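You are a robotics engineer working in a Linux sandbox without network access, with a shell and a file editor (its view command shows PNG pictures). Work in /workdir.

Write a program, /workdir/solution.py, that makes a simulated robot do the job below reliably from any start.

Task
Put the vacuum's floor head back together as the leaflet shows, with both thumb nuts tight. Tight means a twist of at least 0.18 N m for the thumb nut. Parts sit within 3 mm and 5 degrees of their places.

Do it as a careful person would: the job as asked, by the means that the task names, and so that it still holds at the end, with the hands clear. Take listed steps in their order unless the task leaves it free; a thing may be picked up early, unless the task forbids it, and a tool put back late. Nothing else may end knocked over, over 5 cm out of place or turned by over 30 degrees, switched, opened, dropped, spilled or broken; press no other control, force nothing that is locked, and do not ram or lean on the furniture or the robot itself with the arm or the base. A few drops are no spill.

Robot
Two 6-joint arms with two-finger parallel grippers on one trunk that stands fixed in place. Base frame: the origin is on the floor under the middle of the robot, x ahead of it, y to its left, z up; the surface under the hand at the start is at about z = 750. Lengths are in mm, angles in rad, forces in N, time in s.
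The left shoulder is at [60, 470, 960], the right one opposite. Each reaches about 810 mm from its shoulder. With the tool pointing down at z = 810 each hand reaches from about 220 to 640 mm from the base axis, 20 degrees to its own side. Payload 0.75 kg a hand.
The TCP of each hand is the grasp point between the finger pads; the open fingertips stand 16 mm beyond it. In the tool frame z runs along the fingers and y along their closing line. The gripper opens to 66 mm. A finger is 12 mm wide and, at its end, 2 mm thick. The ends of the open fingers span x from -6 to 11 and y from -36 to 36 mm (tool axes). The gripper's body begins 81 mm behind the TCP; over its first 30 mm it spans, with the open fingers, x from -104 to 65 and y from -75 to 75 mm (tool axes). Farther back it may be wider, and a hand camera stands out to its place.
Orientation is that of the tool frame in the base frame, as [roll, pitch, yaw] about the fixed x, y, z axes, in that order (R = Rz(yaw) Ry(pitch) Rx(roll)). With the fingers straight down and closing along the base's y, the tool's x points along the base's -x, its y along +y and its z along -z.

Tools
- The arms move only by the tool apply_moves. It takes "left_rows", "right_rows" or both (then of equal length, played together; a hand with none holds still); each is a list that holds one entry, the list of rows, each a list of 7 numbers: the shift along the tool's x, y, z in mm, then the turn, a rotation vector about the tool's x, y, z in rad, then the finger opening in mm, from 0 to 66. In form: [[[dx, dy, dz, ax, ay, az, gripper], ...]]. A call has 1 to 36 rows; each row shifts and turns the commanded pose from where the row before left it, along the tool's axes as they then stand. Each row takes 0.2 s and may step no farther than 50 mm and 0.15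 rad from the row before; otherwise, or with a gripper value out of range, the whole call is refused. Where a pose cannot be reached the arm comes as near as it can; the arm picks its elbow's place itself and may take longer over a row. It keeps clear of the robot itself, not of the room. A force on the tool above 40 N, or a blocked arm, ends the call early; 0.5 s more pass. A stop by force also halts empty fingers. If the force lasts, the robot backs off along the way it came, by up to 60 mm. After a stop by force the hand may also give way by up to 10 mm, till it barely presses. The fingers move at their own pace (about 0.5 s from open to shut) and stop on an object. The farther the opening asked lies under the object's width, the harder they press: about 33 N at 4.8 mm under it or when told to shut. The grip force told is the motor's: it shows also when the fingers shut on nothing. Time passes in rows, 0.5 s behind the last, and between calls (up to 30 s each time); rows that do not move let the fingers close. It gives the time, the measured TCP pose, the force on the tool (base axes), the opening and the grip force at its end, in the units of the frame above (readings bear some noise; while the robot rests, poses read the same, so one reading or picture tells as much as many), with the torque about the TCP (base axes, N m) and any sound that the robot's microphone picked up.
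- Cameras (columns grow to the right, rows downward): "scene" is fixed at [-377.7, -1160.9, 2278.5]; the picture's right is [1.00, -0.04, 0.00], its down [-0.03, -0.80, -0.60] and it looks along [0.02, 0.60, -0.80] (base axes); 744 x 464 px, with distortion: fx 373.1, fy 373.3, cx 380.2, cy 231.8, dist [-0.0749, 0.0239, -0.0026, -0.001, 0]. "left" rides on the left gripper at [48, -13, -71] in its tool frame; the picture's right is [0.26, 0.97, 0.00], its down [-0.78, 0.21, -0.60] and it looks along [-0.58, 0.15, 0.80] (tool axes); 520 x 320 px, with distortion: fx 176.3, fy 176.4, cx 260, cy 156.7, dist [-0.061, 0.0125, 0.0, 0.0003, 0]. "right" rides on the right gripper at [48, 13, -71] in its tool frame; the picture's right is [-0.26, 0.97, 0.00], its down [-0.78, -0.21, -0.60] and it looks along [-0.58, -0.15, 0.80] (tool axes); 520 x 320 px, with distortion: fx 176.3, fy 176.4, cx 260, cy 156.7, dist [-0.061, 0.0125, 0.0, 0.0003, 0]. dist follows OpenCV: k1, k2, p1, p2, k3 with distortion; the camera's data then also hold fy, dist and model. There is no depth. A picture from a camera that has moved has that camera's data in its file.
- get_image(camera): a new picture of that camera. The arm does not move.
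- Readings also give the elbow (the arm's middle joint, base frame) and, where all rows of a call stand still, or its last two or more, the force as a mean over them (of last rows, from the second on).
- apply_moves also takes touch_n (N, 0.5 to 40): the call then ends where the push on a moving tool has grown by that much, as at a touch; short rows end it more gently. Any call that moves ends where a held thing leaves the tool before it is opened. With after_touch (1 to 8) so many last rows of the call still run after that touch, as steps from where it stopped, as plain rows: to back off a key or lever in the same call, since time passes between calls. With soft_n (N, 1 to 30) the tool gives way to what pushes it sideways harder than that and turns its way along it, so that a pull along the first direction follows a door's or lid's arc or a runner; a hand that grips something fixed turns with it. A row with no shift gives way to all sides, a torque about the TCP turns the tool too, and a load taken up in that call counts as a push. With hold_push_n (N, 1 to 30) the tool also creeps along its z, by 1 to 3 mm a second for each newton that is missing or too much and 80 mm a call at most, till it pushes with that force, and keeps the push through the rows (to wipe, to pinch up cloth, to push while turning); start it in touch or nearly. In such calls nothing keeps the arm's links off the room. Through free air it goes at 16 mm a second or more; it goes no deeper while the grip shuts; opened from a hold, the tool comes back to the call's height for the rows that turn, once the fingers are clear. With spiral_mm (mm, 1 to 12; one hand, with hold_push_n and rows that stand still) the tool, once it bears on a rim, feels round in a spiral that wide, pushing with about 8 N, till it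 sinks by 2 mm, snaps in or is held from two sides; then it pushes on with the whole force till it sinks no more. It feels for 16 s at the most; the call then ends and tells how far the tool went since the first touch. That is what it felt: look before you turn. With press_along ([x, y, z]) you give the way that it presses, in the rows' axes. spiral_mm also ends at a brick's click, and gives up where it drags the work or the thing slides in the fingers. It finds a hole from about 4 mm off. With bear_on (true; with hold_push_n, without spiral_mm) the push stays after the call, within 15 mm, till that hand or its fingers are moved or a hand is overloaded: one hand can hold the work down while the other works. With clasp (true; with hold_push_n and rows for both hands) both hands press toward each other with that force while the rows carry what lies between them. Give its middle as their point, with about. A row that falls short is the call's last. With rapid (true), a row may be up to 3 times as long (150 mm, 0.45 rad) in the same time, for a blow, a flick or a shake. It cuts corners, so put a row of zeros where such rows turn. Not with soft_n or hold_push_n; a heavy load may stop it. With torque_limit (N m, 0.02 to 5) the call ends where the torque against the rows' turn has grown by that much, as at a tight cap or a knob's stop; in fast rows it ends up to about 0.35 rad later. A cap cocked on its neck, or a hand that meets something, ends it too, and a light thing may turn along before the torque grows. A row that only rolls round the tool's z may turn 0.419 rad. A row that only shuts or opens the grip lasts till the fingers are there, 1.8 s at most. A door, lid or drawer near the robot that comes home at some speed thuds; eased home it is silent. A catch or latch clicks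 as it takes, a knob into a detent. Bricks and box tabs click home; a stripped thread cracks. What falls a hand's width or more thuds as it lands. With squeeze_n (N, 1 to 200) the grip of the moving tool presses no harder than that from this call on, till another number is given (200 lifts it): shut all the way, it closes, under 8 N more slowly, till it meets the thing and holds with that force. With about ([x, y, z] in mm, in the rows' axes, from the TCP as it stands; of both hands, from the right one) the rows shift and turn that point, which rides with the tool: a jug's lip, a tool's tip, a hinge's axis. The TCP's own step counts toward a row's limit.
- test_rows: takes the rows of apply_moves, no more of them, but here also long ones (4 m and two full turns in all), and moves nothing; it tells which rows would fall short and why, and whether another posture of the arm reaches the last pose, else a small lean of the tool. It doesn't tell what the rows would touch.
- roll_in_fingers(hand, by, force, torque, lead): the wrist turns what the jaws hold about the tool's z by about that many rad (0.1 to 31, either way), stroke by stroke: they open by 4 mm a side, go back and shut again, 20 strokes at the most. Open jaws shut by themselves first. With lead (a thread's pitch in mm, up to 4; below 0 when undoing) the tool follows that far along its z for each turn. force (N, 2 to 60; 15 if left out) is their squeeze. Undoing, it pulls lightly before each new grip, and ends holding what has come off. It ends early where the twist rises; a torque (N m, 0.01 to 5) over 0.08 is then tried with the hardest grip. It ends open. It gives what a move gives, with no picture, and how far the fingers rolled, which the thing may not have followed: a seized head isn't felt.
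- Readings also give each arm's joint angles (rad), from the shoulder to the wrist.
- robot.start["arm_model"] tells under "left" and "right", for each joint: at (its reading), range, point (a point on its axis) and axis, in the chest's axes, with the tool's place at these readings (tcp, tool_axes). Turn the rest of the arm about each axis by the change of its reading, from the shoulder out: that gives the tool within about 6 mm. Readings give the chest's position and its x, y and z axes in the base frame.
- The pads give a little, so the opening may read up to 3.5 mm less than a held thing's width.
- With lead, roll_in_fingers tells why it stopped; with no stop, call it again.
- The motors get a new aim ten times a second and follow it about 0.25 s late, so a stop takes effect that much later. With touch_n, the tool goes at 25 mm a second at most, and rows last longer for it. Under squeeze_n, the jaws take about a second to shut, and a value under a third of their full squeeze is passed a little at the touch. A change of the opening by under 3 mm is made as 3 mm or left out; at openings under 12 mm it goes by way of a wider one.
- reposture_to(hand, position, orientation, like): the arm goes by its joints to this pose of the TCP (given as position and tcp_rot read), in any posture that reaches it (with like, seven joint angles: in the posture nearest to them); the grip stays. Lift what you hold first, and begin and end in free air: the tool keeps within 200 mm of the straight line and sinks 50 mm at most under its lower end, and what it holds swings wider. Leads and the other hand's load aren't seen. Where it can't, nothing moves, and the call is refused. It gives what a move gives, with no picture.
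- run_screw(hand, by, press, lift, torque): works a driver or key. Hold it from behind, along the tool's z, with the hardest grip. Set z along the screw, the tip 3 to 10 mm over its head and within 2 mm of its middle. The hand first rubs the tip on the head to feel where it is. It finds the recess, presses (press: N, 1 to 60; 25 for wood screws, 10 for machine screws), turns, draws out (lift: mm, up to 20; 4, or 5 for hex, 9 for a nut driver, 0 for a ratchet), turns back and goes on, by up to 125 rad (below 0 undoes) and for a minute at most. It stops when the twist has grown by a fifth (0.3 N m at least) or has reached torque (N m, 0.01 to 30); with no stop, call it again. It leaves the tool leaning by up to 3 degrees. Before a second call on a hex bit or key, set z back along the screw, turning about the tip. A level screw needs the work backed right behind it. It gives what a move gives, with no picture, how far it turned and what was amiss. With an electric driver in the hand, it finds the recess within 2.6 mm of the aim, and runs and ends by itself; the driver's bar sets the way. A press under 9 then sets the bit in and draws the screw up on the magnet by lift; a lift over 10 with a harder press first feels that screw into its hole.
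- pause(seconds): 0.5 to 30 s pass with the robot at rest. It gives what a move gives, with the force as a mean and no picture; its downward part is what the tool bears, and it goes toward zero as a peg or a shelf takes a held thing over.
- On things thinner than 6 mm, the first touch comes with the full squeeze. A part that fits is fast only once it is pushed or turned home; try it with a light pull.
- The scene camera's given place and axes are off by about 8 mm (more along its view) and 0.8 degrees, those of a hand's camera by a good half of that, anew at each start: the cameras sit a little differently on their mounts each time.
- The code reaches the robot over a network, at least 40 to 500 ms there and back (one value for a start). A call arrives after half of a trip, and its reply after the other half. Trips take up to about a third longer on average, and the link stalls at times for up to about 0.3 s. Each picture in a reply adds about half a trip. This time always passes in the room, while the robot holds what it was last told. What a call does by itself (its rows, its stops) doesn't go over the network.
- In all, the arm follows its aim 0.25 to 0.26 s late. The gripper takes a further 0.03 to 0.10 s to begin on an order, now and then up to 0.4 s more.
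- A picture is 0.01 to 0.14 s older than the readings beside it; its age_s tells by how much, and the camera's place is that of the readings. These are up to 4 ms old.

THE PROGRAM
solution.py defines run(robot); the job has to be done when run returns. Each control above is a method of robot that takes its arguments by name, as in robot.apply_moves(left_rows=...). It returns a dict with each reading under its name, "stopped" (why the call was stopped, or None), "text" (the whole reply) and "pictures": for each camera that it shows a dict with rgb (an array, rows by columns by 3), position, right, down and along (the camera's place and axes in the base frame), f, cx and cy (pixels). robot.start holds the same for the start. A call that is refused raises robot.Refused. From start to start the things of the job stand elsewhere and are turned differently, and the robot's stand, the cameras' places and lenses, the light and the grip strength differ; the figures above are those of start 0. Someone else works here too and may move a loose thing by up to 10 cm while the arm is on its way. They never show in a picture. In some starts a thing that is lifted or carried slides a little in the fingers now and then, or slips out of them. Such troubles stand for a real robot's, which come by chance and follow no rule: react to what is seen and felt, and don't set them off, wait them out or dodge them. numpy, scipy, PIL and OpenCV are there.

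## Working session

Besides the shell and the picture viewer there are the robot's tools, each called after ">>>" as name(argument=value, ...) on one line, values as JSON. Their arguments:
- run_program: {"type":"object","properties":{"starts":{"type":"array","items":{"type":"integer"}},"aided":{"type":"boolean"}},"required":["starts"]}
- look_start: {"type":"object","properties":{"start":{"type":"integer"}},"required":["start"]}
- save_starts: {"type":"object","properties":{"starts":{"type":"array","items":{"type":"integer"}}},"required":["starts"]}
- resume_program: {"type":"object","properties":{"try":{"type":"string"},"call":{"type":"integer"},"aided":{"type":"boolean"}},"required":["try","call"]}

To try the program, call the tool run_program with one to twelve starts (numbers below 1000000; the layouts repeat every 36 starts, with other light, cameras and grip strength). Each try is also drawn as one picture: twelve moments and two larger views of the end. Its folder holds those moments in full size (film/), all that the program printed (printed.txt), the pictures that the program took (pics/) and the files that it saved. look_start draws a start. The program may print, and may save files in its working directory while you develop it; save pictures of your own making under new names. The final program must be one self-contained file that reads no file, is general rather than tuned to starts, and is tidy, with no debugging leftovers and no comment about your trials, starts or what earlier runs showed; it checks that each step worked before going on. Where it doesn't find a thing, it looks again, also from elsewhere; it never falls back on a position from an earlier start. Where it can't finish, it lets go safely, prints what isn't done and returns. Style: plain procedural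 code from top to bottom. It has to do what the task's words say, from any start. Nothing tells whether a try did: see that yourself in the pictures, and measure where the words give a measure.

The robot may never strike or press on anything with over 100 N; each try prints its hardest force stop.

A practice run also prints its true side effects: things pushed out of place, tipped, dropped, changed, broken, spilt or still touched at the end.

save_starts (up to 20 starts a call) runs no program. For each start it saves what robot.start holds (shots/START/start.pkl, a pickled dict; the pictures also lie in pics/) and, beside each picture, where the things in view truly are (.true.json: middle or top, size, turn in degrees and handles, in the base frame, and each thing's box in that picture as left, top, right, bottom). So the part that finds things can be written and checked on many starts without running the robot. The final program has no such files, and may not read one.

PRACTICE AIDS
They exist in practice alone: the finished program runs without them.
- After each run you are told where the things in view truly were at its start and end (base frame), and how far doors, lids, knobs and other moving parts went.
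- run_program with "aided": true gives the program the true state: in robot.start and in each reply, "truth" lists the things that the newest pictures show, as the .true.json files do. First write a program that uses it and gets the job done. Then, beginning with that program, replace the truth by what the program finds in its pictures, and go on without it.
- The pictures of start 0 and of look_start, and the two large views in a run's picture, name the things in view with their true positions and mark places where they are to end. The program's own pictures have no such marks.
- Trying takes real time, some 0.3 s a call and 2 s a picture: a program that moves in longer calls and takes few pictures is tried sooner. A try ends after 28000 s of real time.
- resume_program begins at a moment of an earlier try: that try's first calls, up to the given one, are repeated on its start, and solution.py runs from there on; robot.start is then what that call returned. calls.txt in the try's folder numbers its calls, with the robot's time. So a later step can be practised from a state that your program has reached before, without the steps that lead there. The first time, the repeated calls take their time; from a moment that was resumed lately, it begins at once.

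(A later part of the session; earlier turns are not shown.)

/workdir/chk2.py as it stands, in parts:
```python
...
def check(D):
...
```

```bash
cd /workdir && cmp solution.py old/v11/final_065.py && echo same && python - <<'E'
from chk2 import check
import numpy as np
D={
199:"414 -159;476 55;417 73;475 -142;415 -43;448 -44;476 8;475 -96;476 -44",
200:"470 -171;530 -154;472 60;532 42;470 -56;503 -54;531 -108;532 -4;532 -56",
201:"472 -167;531 -147;463 66;524 49;467 -51;499 -49;530 -101;526 3;528 -49",
202:"417 -167;477 -149;418 65;477 47;418 -51;449 -51;478 1;477 -103;478 -51",
203:"459 65;520 50;468 -167;528 -146;463 -52;495 -49;526 -100;522 4",
204:"470 216;523 0;462 -16;529 197;467 101;498 100;525 46;528 150;527 98",
205:"421 -118;478 98;419 115;481 -98;420 -1;452 0;480 -53;479 51",
206:"466 -111;520 105;459 121;526 -92;463 4;494 4;525 -46;521 58",
207:"407 -114;475 97;417 118;468 -98;412 1;444 2;470 -53;474 51",
208:"478 115;538 98;481 -118;nan nan;479 -1;511 -1;541 -53;539 51",
209:"408 -168;469 -152;420 65;479 44;414 -51;446 -53;472 -107;477 -3;475 -55",
210:"514 -169;584 42;524 62;575 -153;520 -53;550 -55;581 -4;577 -108"}
for s,t in D.items():
    r=t.split(';')
    if len(r)==8:  # housing not listed: the midpoint of the nuts stands in for it
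        m=np.array([x.split() for x in r[6:]],float).mean(0); D[s]=t+f";{m[0]+.3} {m[1]}"
check(D)
E
ls runs/066_start208 runs/066_start208/film; ls runs/066_start208/pics | tail -40 | tr '\n' ' '; echo; head -5 runs/066_start207/calls.txt | cut -c1-300; grep -n -i "stop\|limit at" runs/066_start207/calls.txt | cut -c1-200 | head
```

```text
same
199 off mm [0.3 0.1 0.6 0.7 1.2 0.9 0.2 0.2 0.2] roller [-0.5  0.1]
200 off mm [0.8 0.8 1.4 0.5 0.2 1.8 0.1 0.2 0.4] roller [-1.3 -0.5]
201 off mm [0.1 0.9 0.8 0.5 0.2 0.9 0.5 0.3 0.3] roller [-0.8 -0. ]
202 off mm [0.  0.4 0.5 0.1 1.  0.2 0.3 0.2 0.2] roller [ 0.5 -0.2]
203 off mm [0.5 0.5 1.6 0.3 0.3 0.6 0.2 0.4 0.3] roller [-0.9 -1.3]
204 off mm [0.5 0.3 1.2 0.1 1.2 1.1 0.4 0.1 0.4] roller [0.6 1. ]
205 off mm [0.4 0.4 0.6 1.1 1.3 1.4 0.2 0.2 0.2] roller [0.3 0.5]
206 off mm [0.7 0.5 0.6 0.5 0.7 1.6 0.7 0.4 0.4] roller [ 0.2 -0.5]
207 off mm [0.3 0.2 0.8 0.8 1.2 1.6 0.3 0.3 0.2] roller [-0.  -0.8]
208 off mm [0.4 0.6 1.1 nan 1.  0.6 0.5 0.2 0.2] roller [-0.8  0.7]
209 off mm [0.4 0.8 0.8 0.7 1.  0.4 0.4 0.1 0.4] roller [-0.4  0.7]
210 off mm [0.6 0.6 1.1 0.9 0.9 0.7 0.2 0.2 0. ] roller [0.9 0.5]
runs/066_start208:
calls.txt
film
film.png
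pics
printed.txt
solution.py

runs/066_start208/film:
00_0s.png
01_44s.png
02_83s.png
03_143s.png
04_204s.png
05_287s.png
06_452s.png
07_625s.png
08_825s.png
09_972s.png
10_1154s.png
11_1327s.png
555_right.json 555_right.png 562_right.json 562_right.png 567_right.json 567_right.png 569_right.json 569_right.png 580_right.json 580_right.png 591_right.json 591_right.png 598_right.json 598_right.png 605_right.json 605_right.png 613_right.json 613_right.png 620_right.json 620_right.png 627_right.json 627_right.png 635_right.json 635_right.png 642_right.json 642_right.png 651_right.json 651_right.png 653_right.json 653_right.png 655_right.json 655_right.png 658_right.json 658_right.png 674_right.json 674_right.png 677_right.json 677_right.png 693_right.json 693_right.png 
1 3.6 s apply_moves
2 9.2 s apply_moves
3 9.3 s get_image
4 11.8 s apply_moves
5 11.9 s get_image
```

View /workdir/runs/066_start208/film.png

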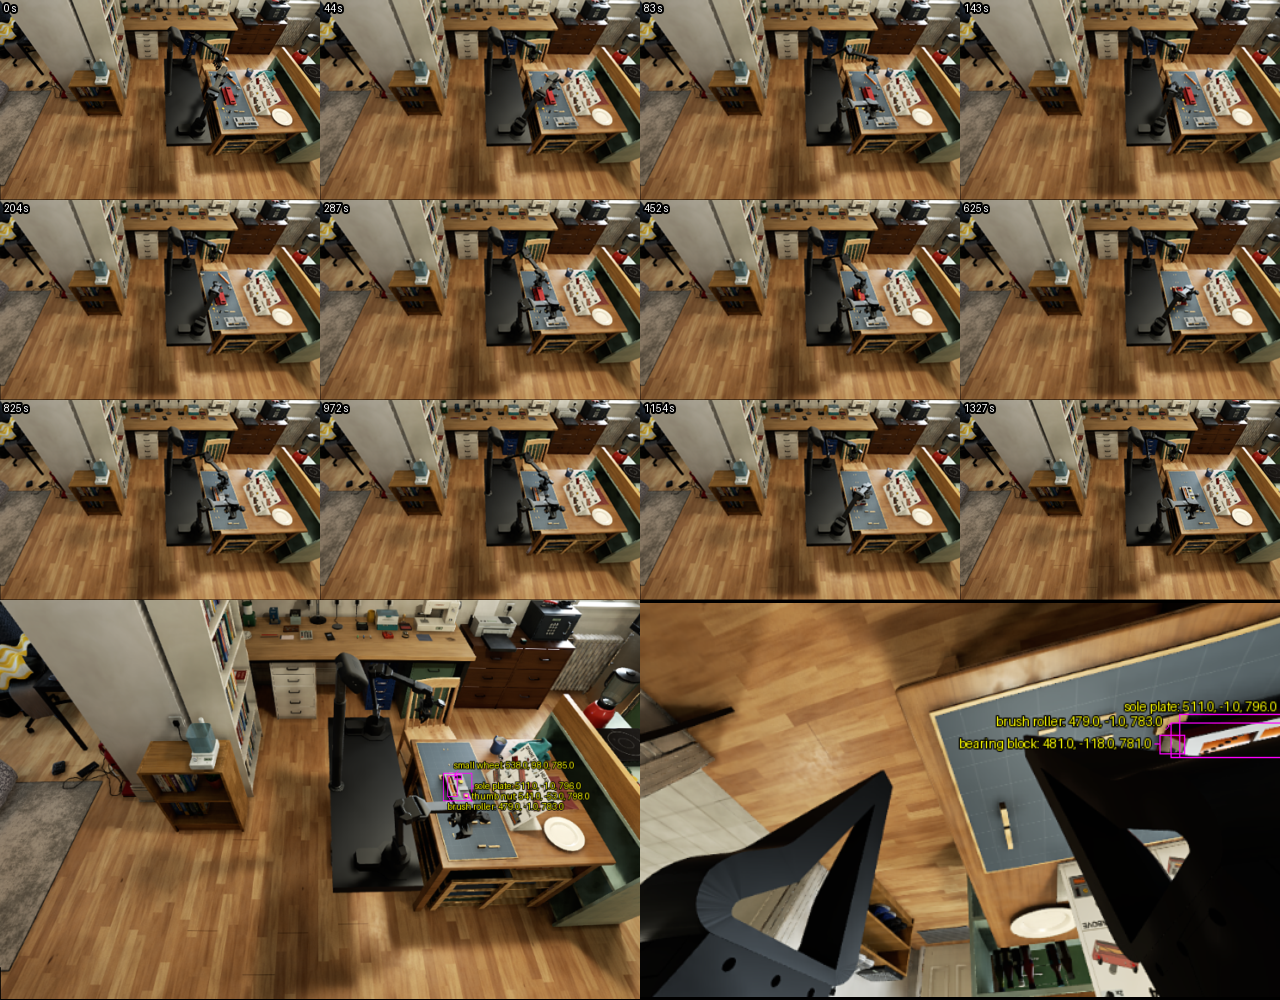

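```bash
cd /workdir && cat t47.py; cat src/i_board.py
```

```text
import glob,sys,cv2,numpy as np
run=glob.glob(f'runs/{sys.argv[1]}*')[0]; a,b=int(sys.argv[2]),int(sys.argv[3]); sc=float(sys.argv[4]); nc=int(1600/(520*sc))
N=[int(l.split()[0]) for l in open(run+'/calls.txt') if 'get_image' in l]
P=sorted([p for p in glob.glob(run+'/pics/*.png') if not '/000_' in p],key=lambda p:int(p.split('/')[-1].split('_')[0]))
ims=[]
for n,p in zip(N,P):
    if a<=n<=b:
        im=cv2.resize(cv2.imread(p),None,fx=sc,fy=sc,interpolation=cv2.INTER_AREA); cv2.putText(im,f'{n} {p.split("/")[-1]}',(5,15),0,.5,(0,255,255),1); ims.append(im)
while len(ims)%nc: ims.append(ims[0]*0)
cv2.imwrite('pics/m.png',np.vstack([np.hstack(ims[i:i+nc]) for i in range(0,len(ims),nc)]))
# ---------------------------------------------------------------- sliding the board

def shove(hand, way, down, slack):
    """Moves the fingertips by way, bearing down with down N; after some slack the board comes along."""
    start, ahead, gone = tip_at(hand), 0, 0
    try:
        while gone < norm(way) - 10 and ahead < gone + 90:
            target = min(ahead, norm(way))
            q = joints_for(hand, shifted(start, unit(way) * target))
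            force = (10 + (ahead - target) / 4) * unit(way) - down * Z
            command(hand, q + slopes(hand, q)[:, :3] @ force / STIFFNESS, step=.02)
            ahead, gone = ahead + 8, gap(start, tip_at(hand))[:3] @ unit(way)
            down -= .7 * max(0, S.reply[hand + "_ft_force"][2] - 13)
        say("shove", ahead, G(start, tip_at(hand)), np.round(S.reply[hand + "_mean force"]))
        relax(hand)
    finally:
        moved = gap(start, tip_at(hand))[:3] - slack * unit(way)
        S.cal[:2] += (turn(S.cal[3] * Z) @ moved)[:2]
        S.astray = True


def best_haul(way):
    """Which hand grips the housing's near wall, and where, so that the board veers least as it is drawn by way."""
    options = []
    for hand in HANDS:
        for y in np.arange(-90, 91, 10):
            for lean in (0, .1, .2, .3):
                for yaw in (np.pi / 2, -np.pi / 2):
                    T = downward(carry(S.housing.T, (-88, y, 10)), yaw, -lean * SIDE[hand] * X)
                    if reaches(hand, T, before(T), shifted(T, way)) and finger_room(T, 24, S.housing) > 4:
                        veer, across = abs(np.cross(T[:3, 3], way)[2]) / 320 ** 2, way[1] * SIDE[hand] < -35
                        options.append((10 * veer + across + lean + .05 * abs(joints_for(hand, T)[5]),
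                                        len(options), hand, T))
    if not options:
        raise Trouble("the housing is out of reach")
    return min(options)[2:]


def haul_board(goal):
    """Draws the board to its goal; only a part of the way if that runs across the arm, which is soft sideways."""
    way = turn(-S.cal[3] * Z) @ np.r_[goal - S.cal[:2], 0]
    hand, T = best_haul(way)
    if way[0] < -80 and way[1] * SIDE[hand] < -35:
        way = way * [.5, 0, 0]
        hand, T = best_haul(way)
    say("haul", hand, way, T[:3, 3], T[:3, 2])
    S.grip[hand] = 24
    travel(hand, before(T))
    look(hand)
    glide(hand, before(T), backed(T, 12), speed=50)
    settle(hand, T[:3, 3], 1.5)
    if not 1 < jaws(hand, 0) < 10:
        raise Trouble("the fingers missed the housing's wall")
    shove(hand, way, 5, 2)
    jaws(hand, 20)
    glide(hand, raised(hand, backed(tip_at(hand), 50), 0), speed=50)
    find_board(hand)


def push_board(way):
    """Pushes the board along x or y with the shut fingertips against the housing; False if no arm reaches it."""
    along = unit(way)
    aside = np.clip(wrap(S.cal[3] - S.home[2]) * 240 ** 2 / norm(way), -80, 80)
    place = carry(S.housing.T, (-102, aside, 4) if along[0] else (-5, -137 * along[1], 4))
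    way = way + 22 * along
    options = []
    for hand in HANDS:
        for yaw in np.arange(4) * np.pi / 2:
            for lean in (.3, .4, .5, .6):
                T = downward(place, yaw, lean * np.cross(along, Z))
                if (reaches(hand, T, before(T), shifted(T, way), before(shifted(T, way)))
                        and finger_room(shifted(T, 7 * along), 0, None) > 1):
                    options.append((strain(hand, T) + strain(hand, shifted(T, way)) + lean, len(options), hand, T))
    if not options:
        return False
    _, _, hand, T = min(options)
    say("push", hand, way, T[:3, 3], T[:3, 2])
    S.grip[hand] = 0
    travel(hand, before(T))
    look(hand)
    glide(hand, backed(T, 12), speed=50)
    creep(hand, T[:3, 3], 1)
    shove(hand, way, 6, 14)
    S.grip[hand] = 0
    glide(hand, raised(hand, before(tip_at(hand)), 0), speed=50)
    find_board(hand)
    return True


def return_board():
    """Pushes the board back in short stages, in which it cannot veer far, and stops a little short."""
    for _ in range(8):
        way = turn(-S.cal[3] * Z) @ np.r_[S.home[:2] - [14, 0] - S.cal[:2], 0]
        say("return", way, S.cal[3] - S.home[2])
        pushed = abs(way[1]) > 18 and push_board(way[1] * Y)
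        if not pushed and way[0] > 16:
            pushed = push_board(way[0] / np.ceil(way[0] / 60) * X)
        if not pushed:
            break
    if norm(S.home[:2] - S.cal[:2]) > 42:
        raise Trouble("the board is not back in its place")
```

```bash
cd /workdir && python t47.py 066_start208 585 640 1.0 && cp pics/m.png pics/m208.png && for s in 206 207; do echo == $s; awk '{printf "%s:%s%s ", $1, int($2), ($4=="get_image"?"I":"")}' runs/066_start$s/calls.txt | tr ' ' '\n' | grep I | tr '\n' ' '; echo; done; python t47.py 066_start206 420 745 0.38 && cp pics/m.png pics/m206.png
```

```text
== 206
3:8I 5:11I 7:18I 9:21I 11:27I 13:29I 16:39I 18:42I 20:49I 22:52I 24:57I 26:59I 28:62I 30:64I 32:68I 34:70I 36:78I 38:80I 40:83I 43:93I 45:96I 47:99I 49:102I 51:109I 53:112I 55:115I 58:132I 65:145I 68:153I 76:168I 78:174I 81:182I 106:227I 108:230I 110:232I 112:236I 114:238I 116:246I 118:249I 120:252I 123:261I 125:264I 127:268I 129:270I 131:278I 133:280I 135:284I 139:295I 146:307I 149:313I 157:329I 161:335I 166:347I 172:361I 174:367I 177:373I 184:385I 187:390I 199:411I 201:418I 205:430I 213:443I 216:451I 223:465I 229:479I 231:485I 235:494I 245:511I 248:520I 264:546I 266:552I 270:564I 279:579I 282:585I 290:601I 292:607I 296:621I 305:635I 308:645I 322:672I 324:678I 328:688I 335:699I 338:705I 350:724I 363:750I 365:756I 367:762I 369:768I 371:777I 373:784I 375:787I 379:799I 386:810I 390:822I 400:849I 402:855I 405:865I 413:878I 416:886I 429:908I 432:915I 436:928I 443:940I 446:947I 452:971I 457:981I 459:987I 470:1006I 479:1028I 486:1050I 494:1074I 502:1097I 510:1122I 518:1142I 530:1173I 541:1197I 562:1232I 569:1244I 572:1250I 578:1275I 583:1283I 585:1289I 596:1308I 605:1332I 612:1353I 620:1378I 628:1402I 636:1425I 643:1447I 652:1467I 654:1473I 665:1492I 673:1517I 684:1538I 704:1572I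 706:1578I 708:1587I 712:1602I 728:1630I 731:1637I 744:1660I 
== 207
3:9I 5:11I 7:17I 9:21I 11:25I 13:27I 16:37I 18:40I 20:46I 22:49I 24:53I 26:55I 28:57I 30:59I 32:62I 34:65I 36:72I 38:74I 40:77I 43:86I 45:88I 47:91I 49:93I 51:100I 53:103I 55:105I 59:126I 76:154I 78:157I 80:159I 82:162I 84:164I 86:171I 88:173I 90:176I 93:185I 95:187I 97:190I 99:193I 101:200I 103:202I 105:205I 108:213I 115:224I 118:230I 122:239I 128:252I 130:258I 133:263I 142:277I 145:282I 156:301I 158:307I 162:320I 173:336I 176:345I 180:355I 186:367I 188:373I 192:382I 201:395I 204:403I 218:424I 220:430I 223:434I 234:449I 237:453I 245:464I 255:477I 265:490I 280:516I 282:522I 286:531I 296:545I 299:551I 308:563I 317:575I 336:607I 338:613I 340:615I 342:617I 345:622I 352:633I 355:638I 366:665I 368:671I 371:678I 378:689I 381:693I 390:709I 392:714I 396:726I 406:740I 409:746I 415:770I 418:773I 423:784I 428:793I 430:798I 441:815I 450:840I 458:860I 465:882I 472:899I 479:917I 486:940I 498:964I 505:976I 521:1002I 528:1012I 531:1018I 536:1035I 541:1043I 543:1049I 554:1065I 563:1086I 570:1109I 577:1130I 586:1155I 594:1177I 603:1198I 611:1220I 619:1235I 636:1258I 638:1264I 640:1272I 644:1287I 657:1309I 
```

View /workdir/pics/m208.png

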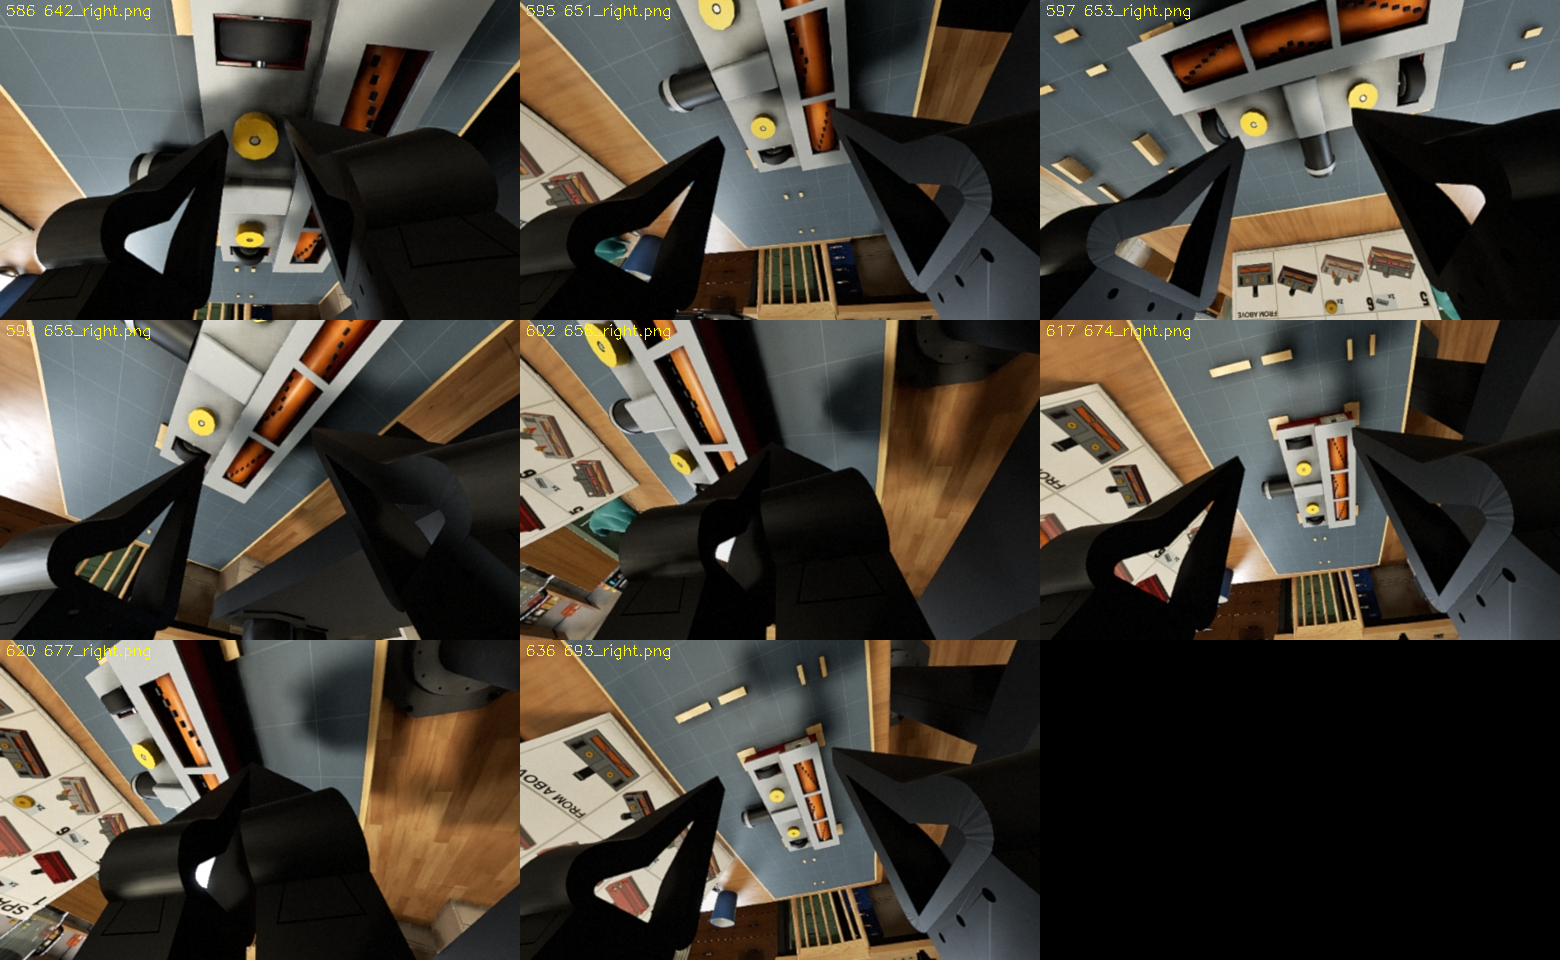

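View /workdir/pics/m206.png

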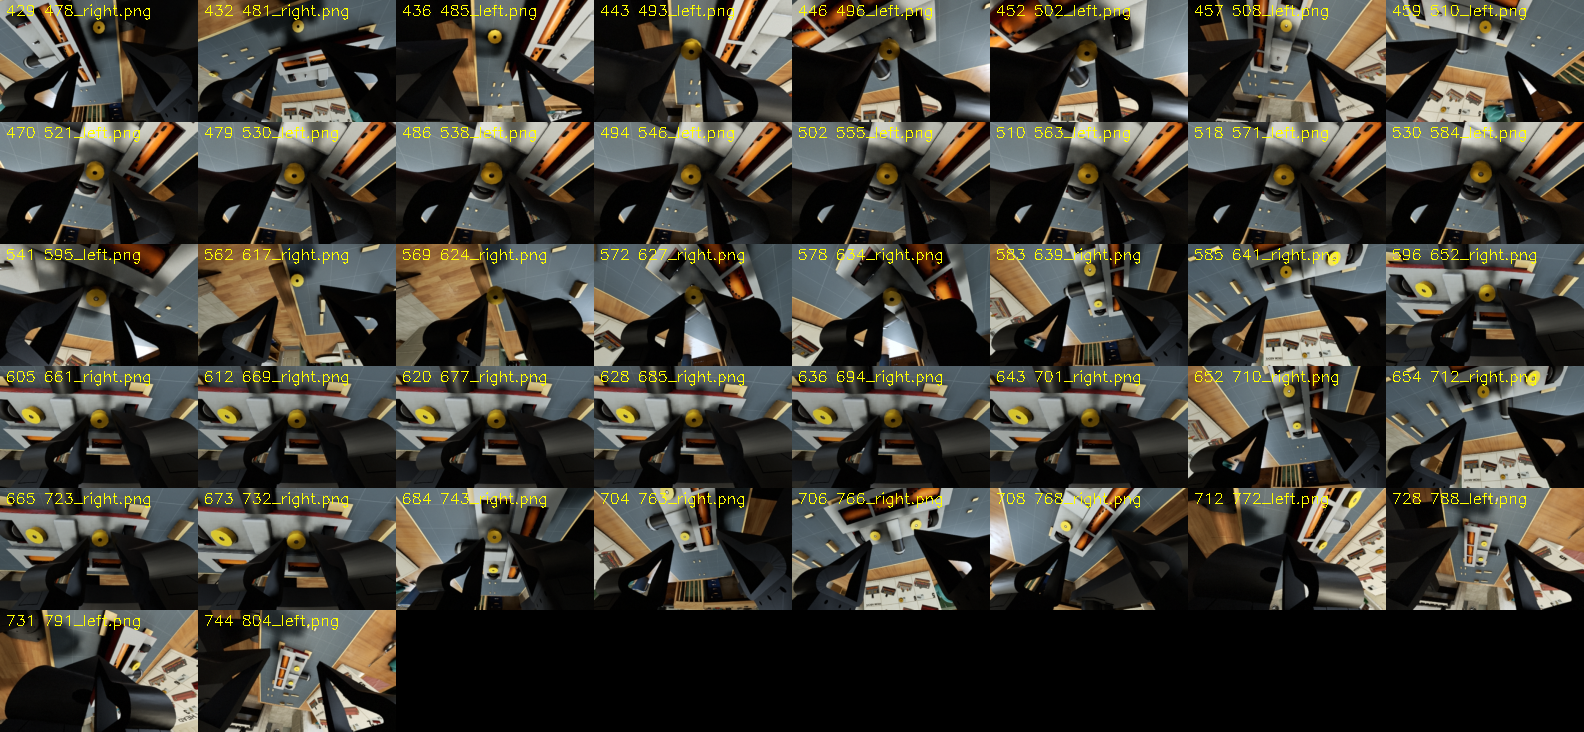

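```bash
cd /workdir && python t47.py 066_start207 215 660 0.38 && cp pics/m.png pics/m207.png; awk '{d=$2-p; p=$2; if ($1>=245 && $1<=372) printf "%s:%.1f%s ", $1, d, ($4=="get_image"?"I":"")}' runs/066_start207/calls.txt; echo; cat runs/06[56]_start*/printed.txt | cut -c1-110 | sort | uniq -c
```

```text
245:0.2I 246:1.3 247:1.7 248:1.4 249:1.4 250:1.4 251:1.6 252:1.4 253:1.4 254:1.2 255:0.2I 256:1.4 257:1.4 258:1.2 259:1.6 260:1.6 261:1.6 262:1.5 263:1.4 264:1.2 265:0.1I 266:2.0 267:1.6 268:1.2 269:1.4 270:1.6 271:1.7 272:1.8 273:1.6 274:1.4 275:1.6 276:1.4 277:1.6 278:2.1 279:5.6 280:0.1I 281:5.5 282:0.1I 283:4.1 284:3.2 285:1.2 286:0.1I 287:1.8 288:1.6 289:1.6 290:1.6 291:1.6 292:1.4 293:1.4 294:1.7 295:1.8 296:0.1I 297:4.3 298:1.2 299:0.1I 300:2.0 301:1.3 302:1.4 303:1.4 304:1.6 305:1.4 306:1.4 307:1.2 308:0.1I 309:2.4 310:1.4 311:1.4 312:1.7 313:1.6 314:1.4 315:1.4 316:1.2 317:0.1I 318:2.0 319:1.2 320:1.6 321:1.4 322:1.5 323:1.4 324:1.4 325:1.4 326:2.0 327:1.8 328:2.1 329:1.4 330:0.8 331:1.2 332:1.2 333:1.6 334:2.0 335:5.7 336:0.1I 337:5.5 338:0.1I 339:2.5 340:0.0I 341:1.9 342:0.1I 343:3.6 344:1.4 345:0.1I 346:2.0 347:1.8 348:1.6 349:1.7 350:1.6 351:2.0 352:0.3I 353:3.5 354:1.3 355:0.1I 356:2.3 357:1.6 358:3.2 359:2.4 360:2.4 361:4.5 362:1.4 363:1.4 364:2.0 365:5.8 366:0.1I 367:5.6 368:0.1I 369:6.0 370:1.4 371:0.1I 372:2.0 
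      1 Mishap: the fingers missed the nut.
      1 Mishap: the left arm was stopped: stopped in row 10 (left hand): the held thing left the tool; the commanded p
      1 Mishap: the left arm was stopped: stopped in row 21 (left hand): the held thing left the tool; the commanded p
      1 Mishap: the nut is not where it was.
      1 Mishap: the right arm was stopped: stopped in row 1 (right hand): the force on the tool passed its limit at 40
      1 Mishap: the right arm was stopped: stopped in row 3 (right hand): the held thing left the tool; the commanded 
      1 Mishap: the right arm was stopped: stopped in row 6 (right hand): the held thing left the tool; the commanded 
      1 Mishap: the wheel is not where it was.
     24 The floor head is together and both nuts are tight.
```

View /workdir/pics/m207.png

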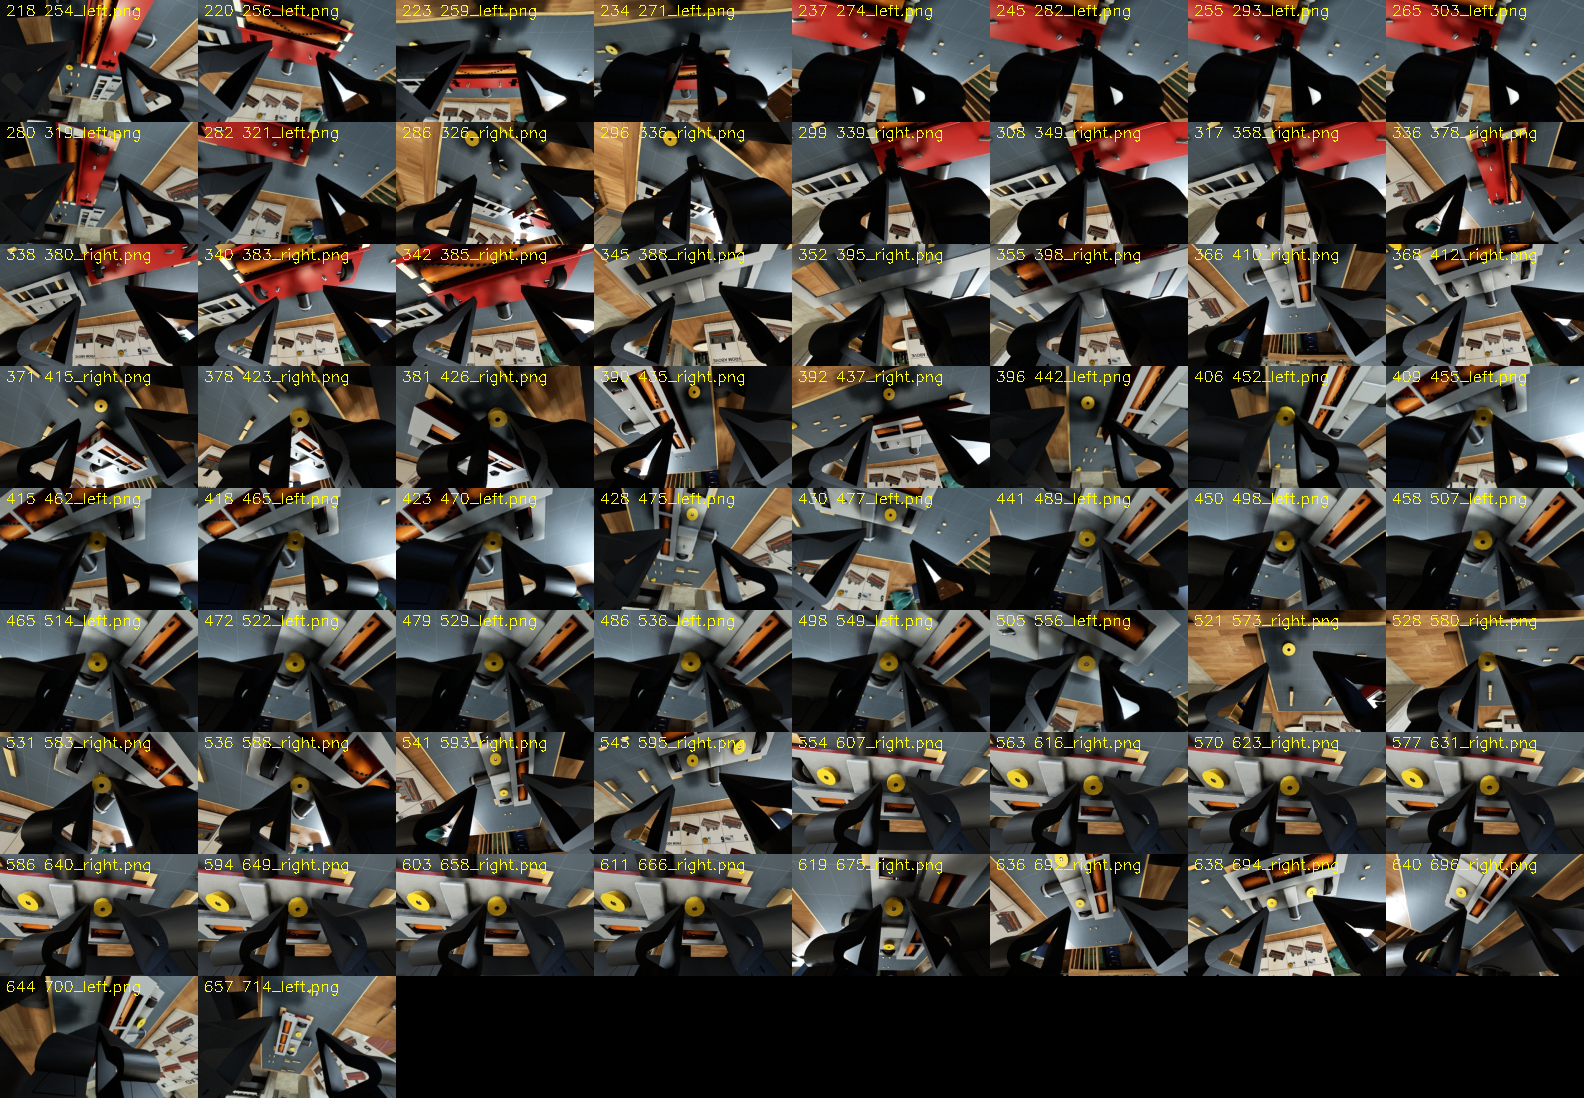

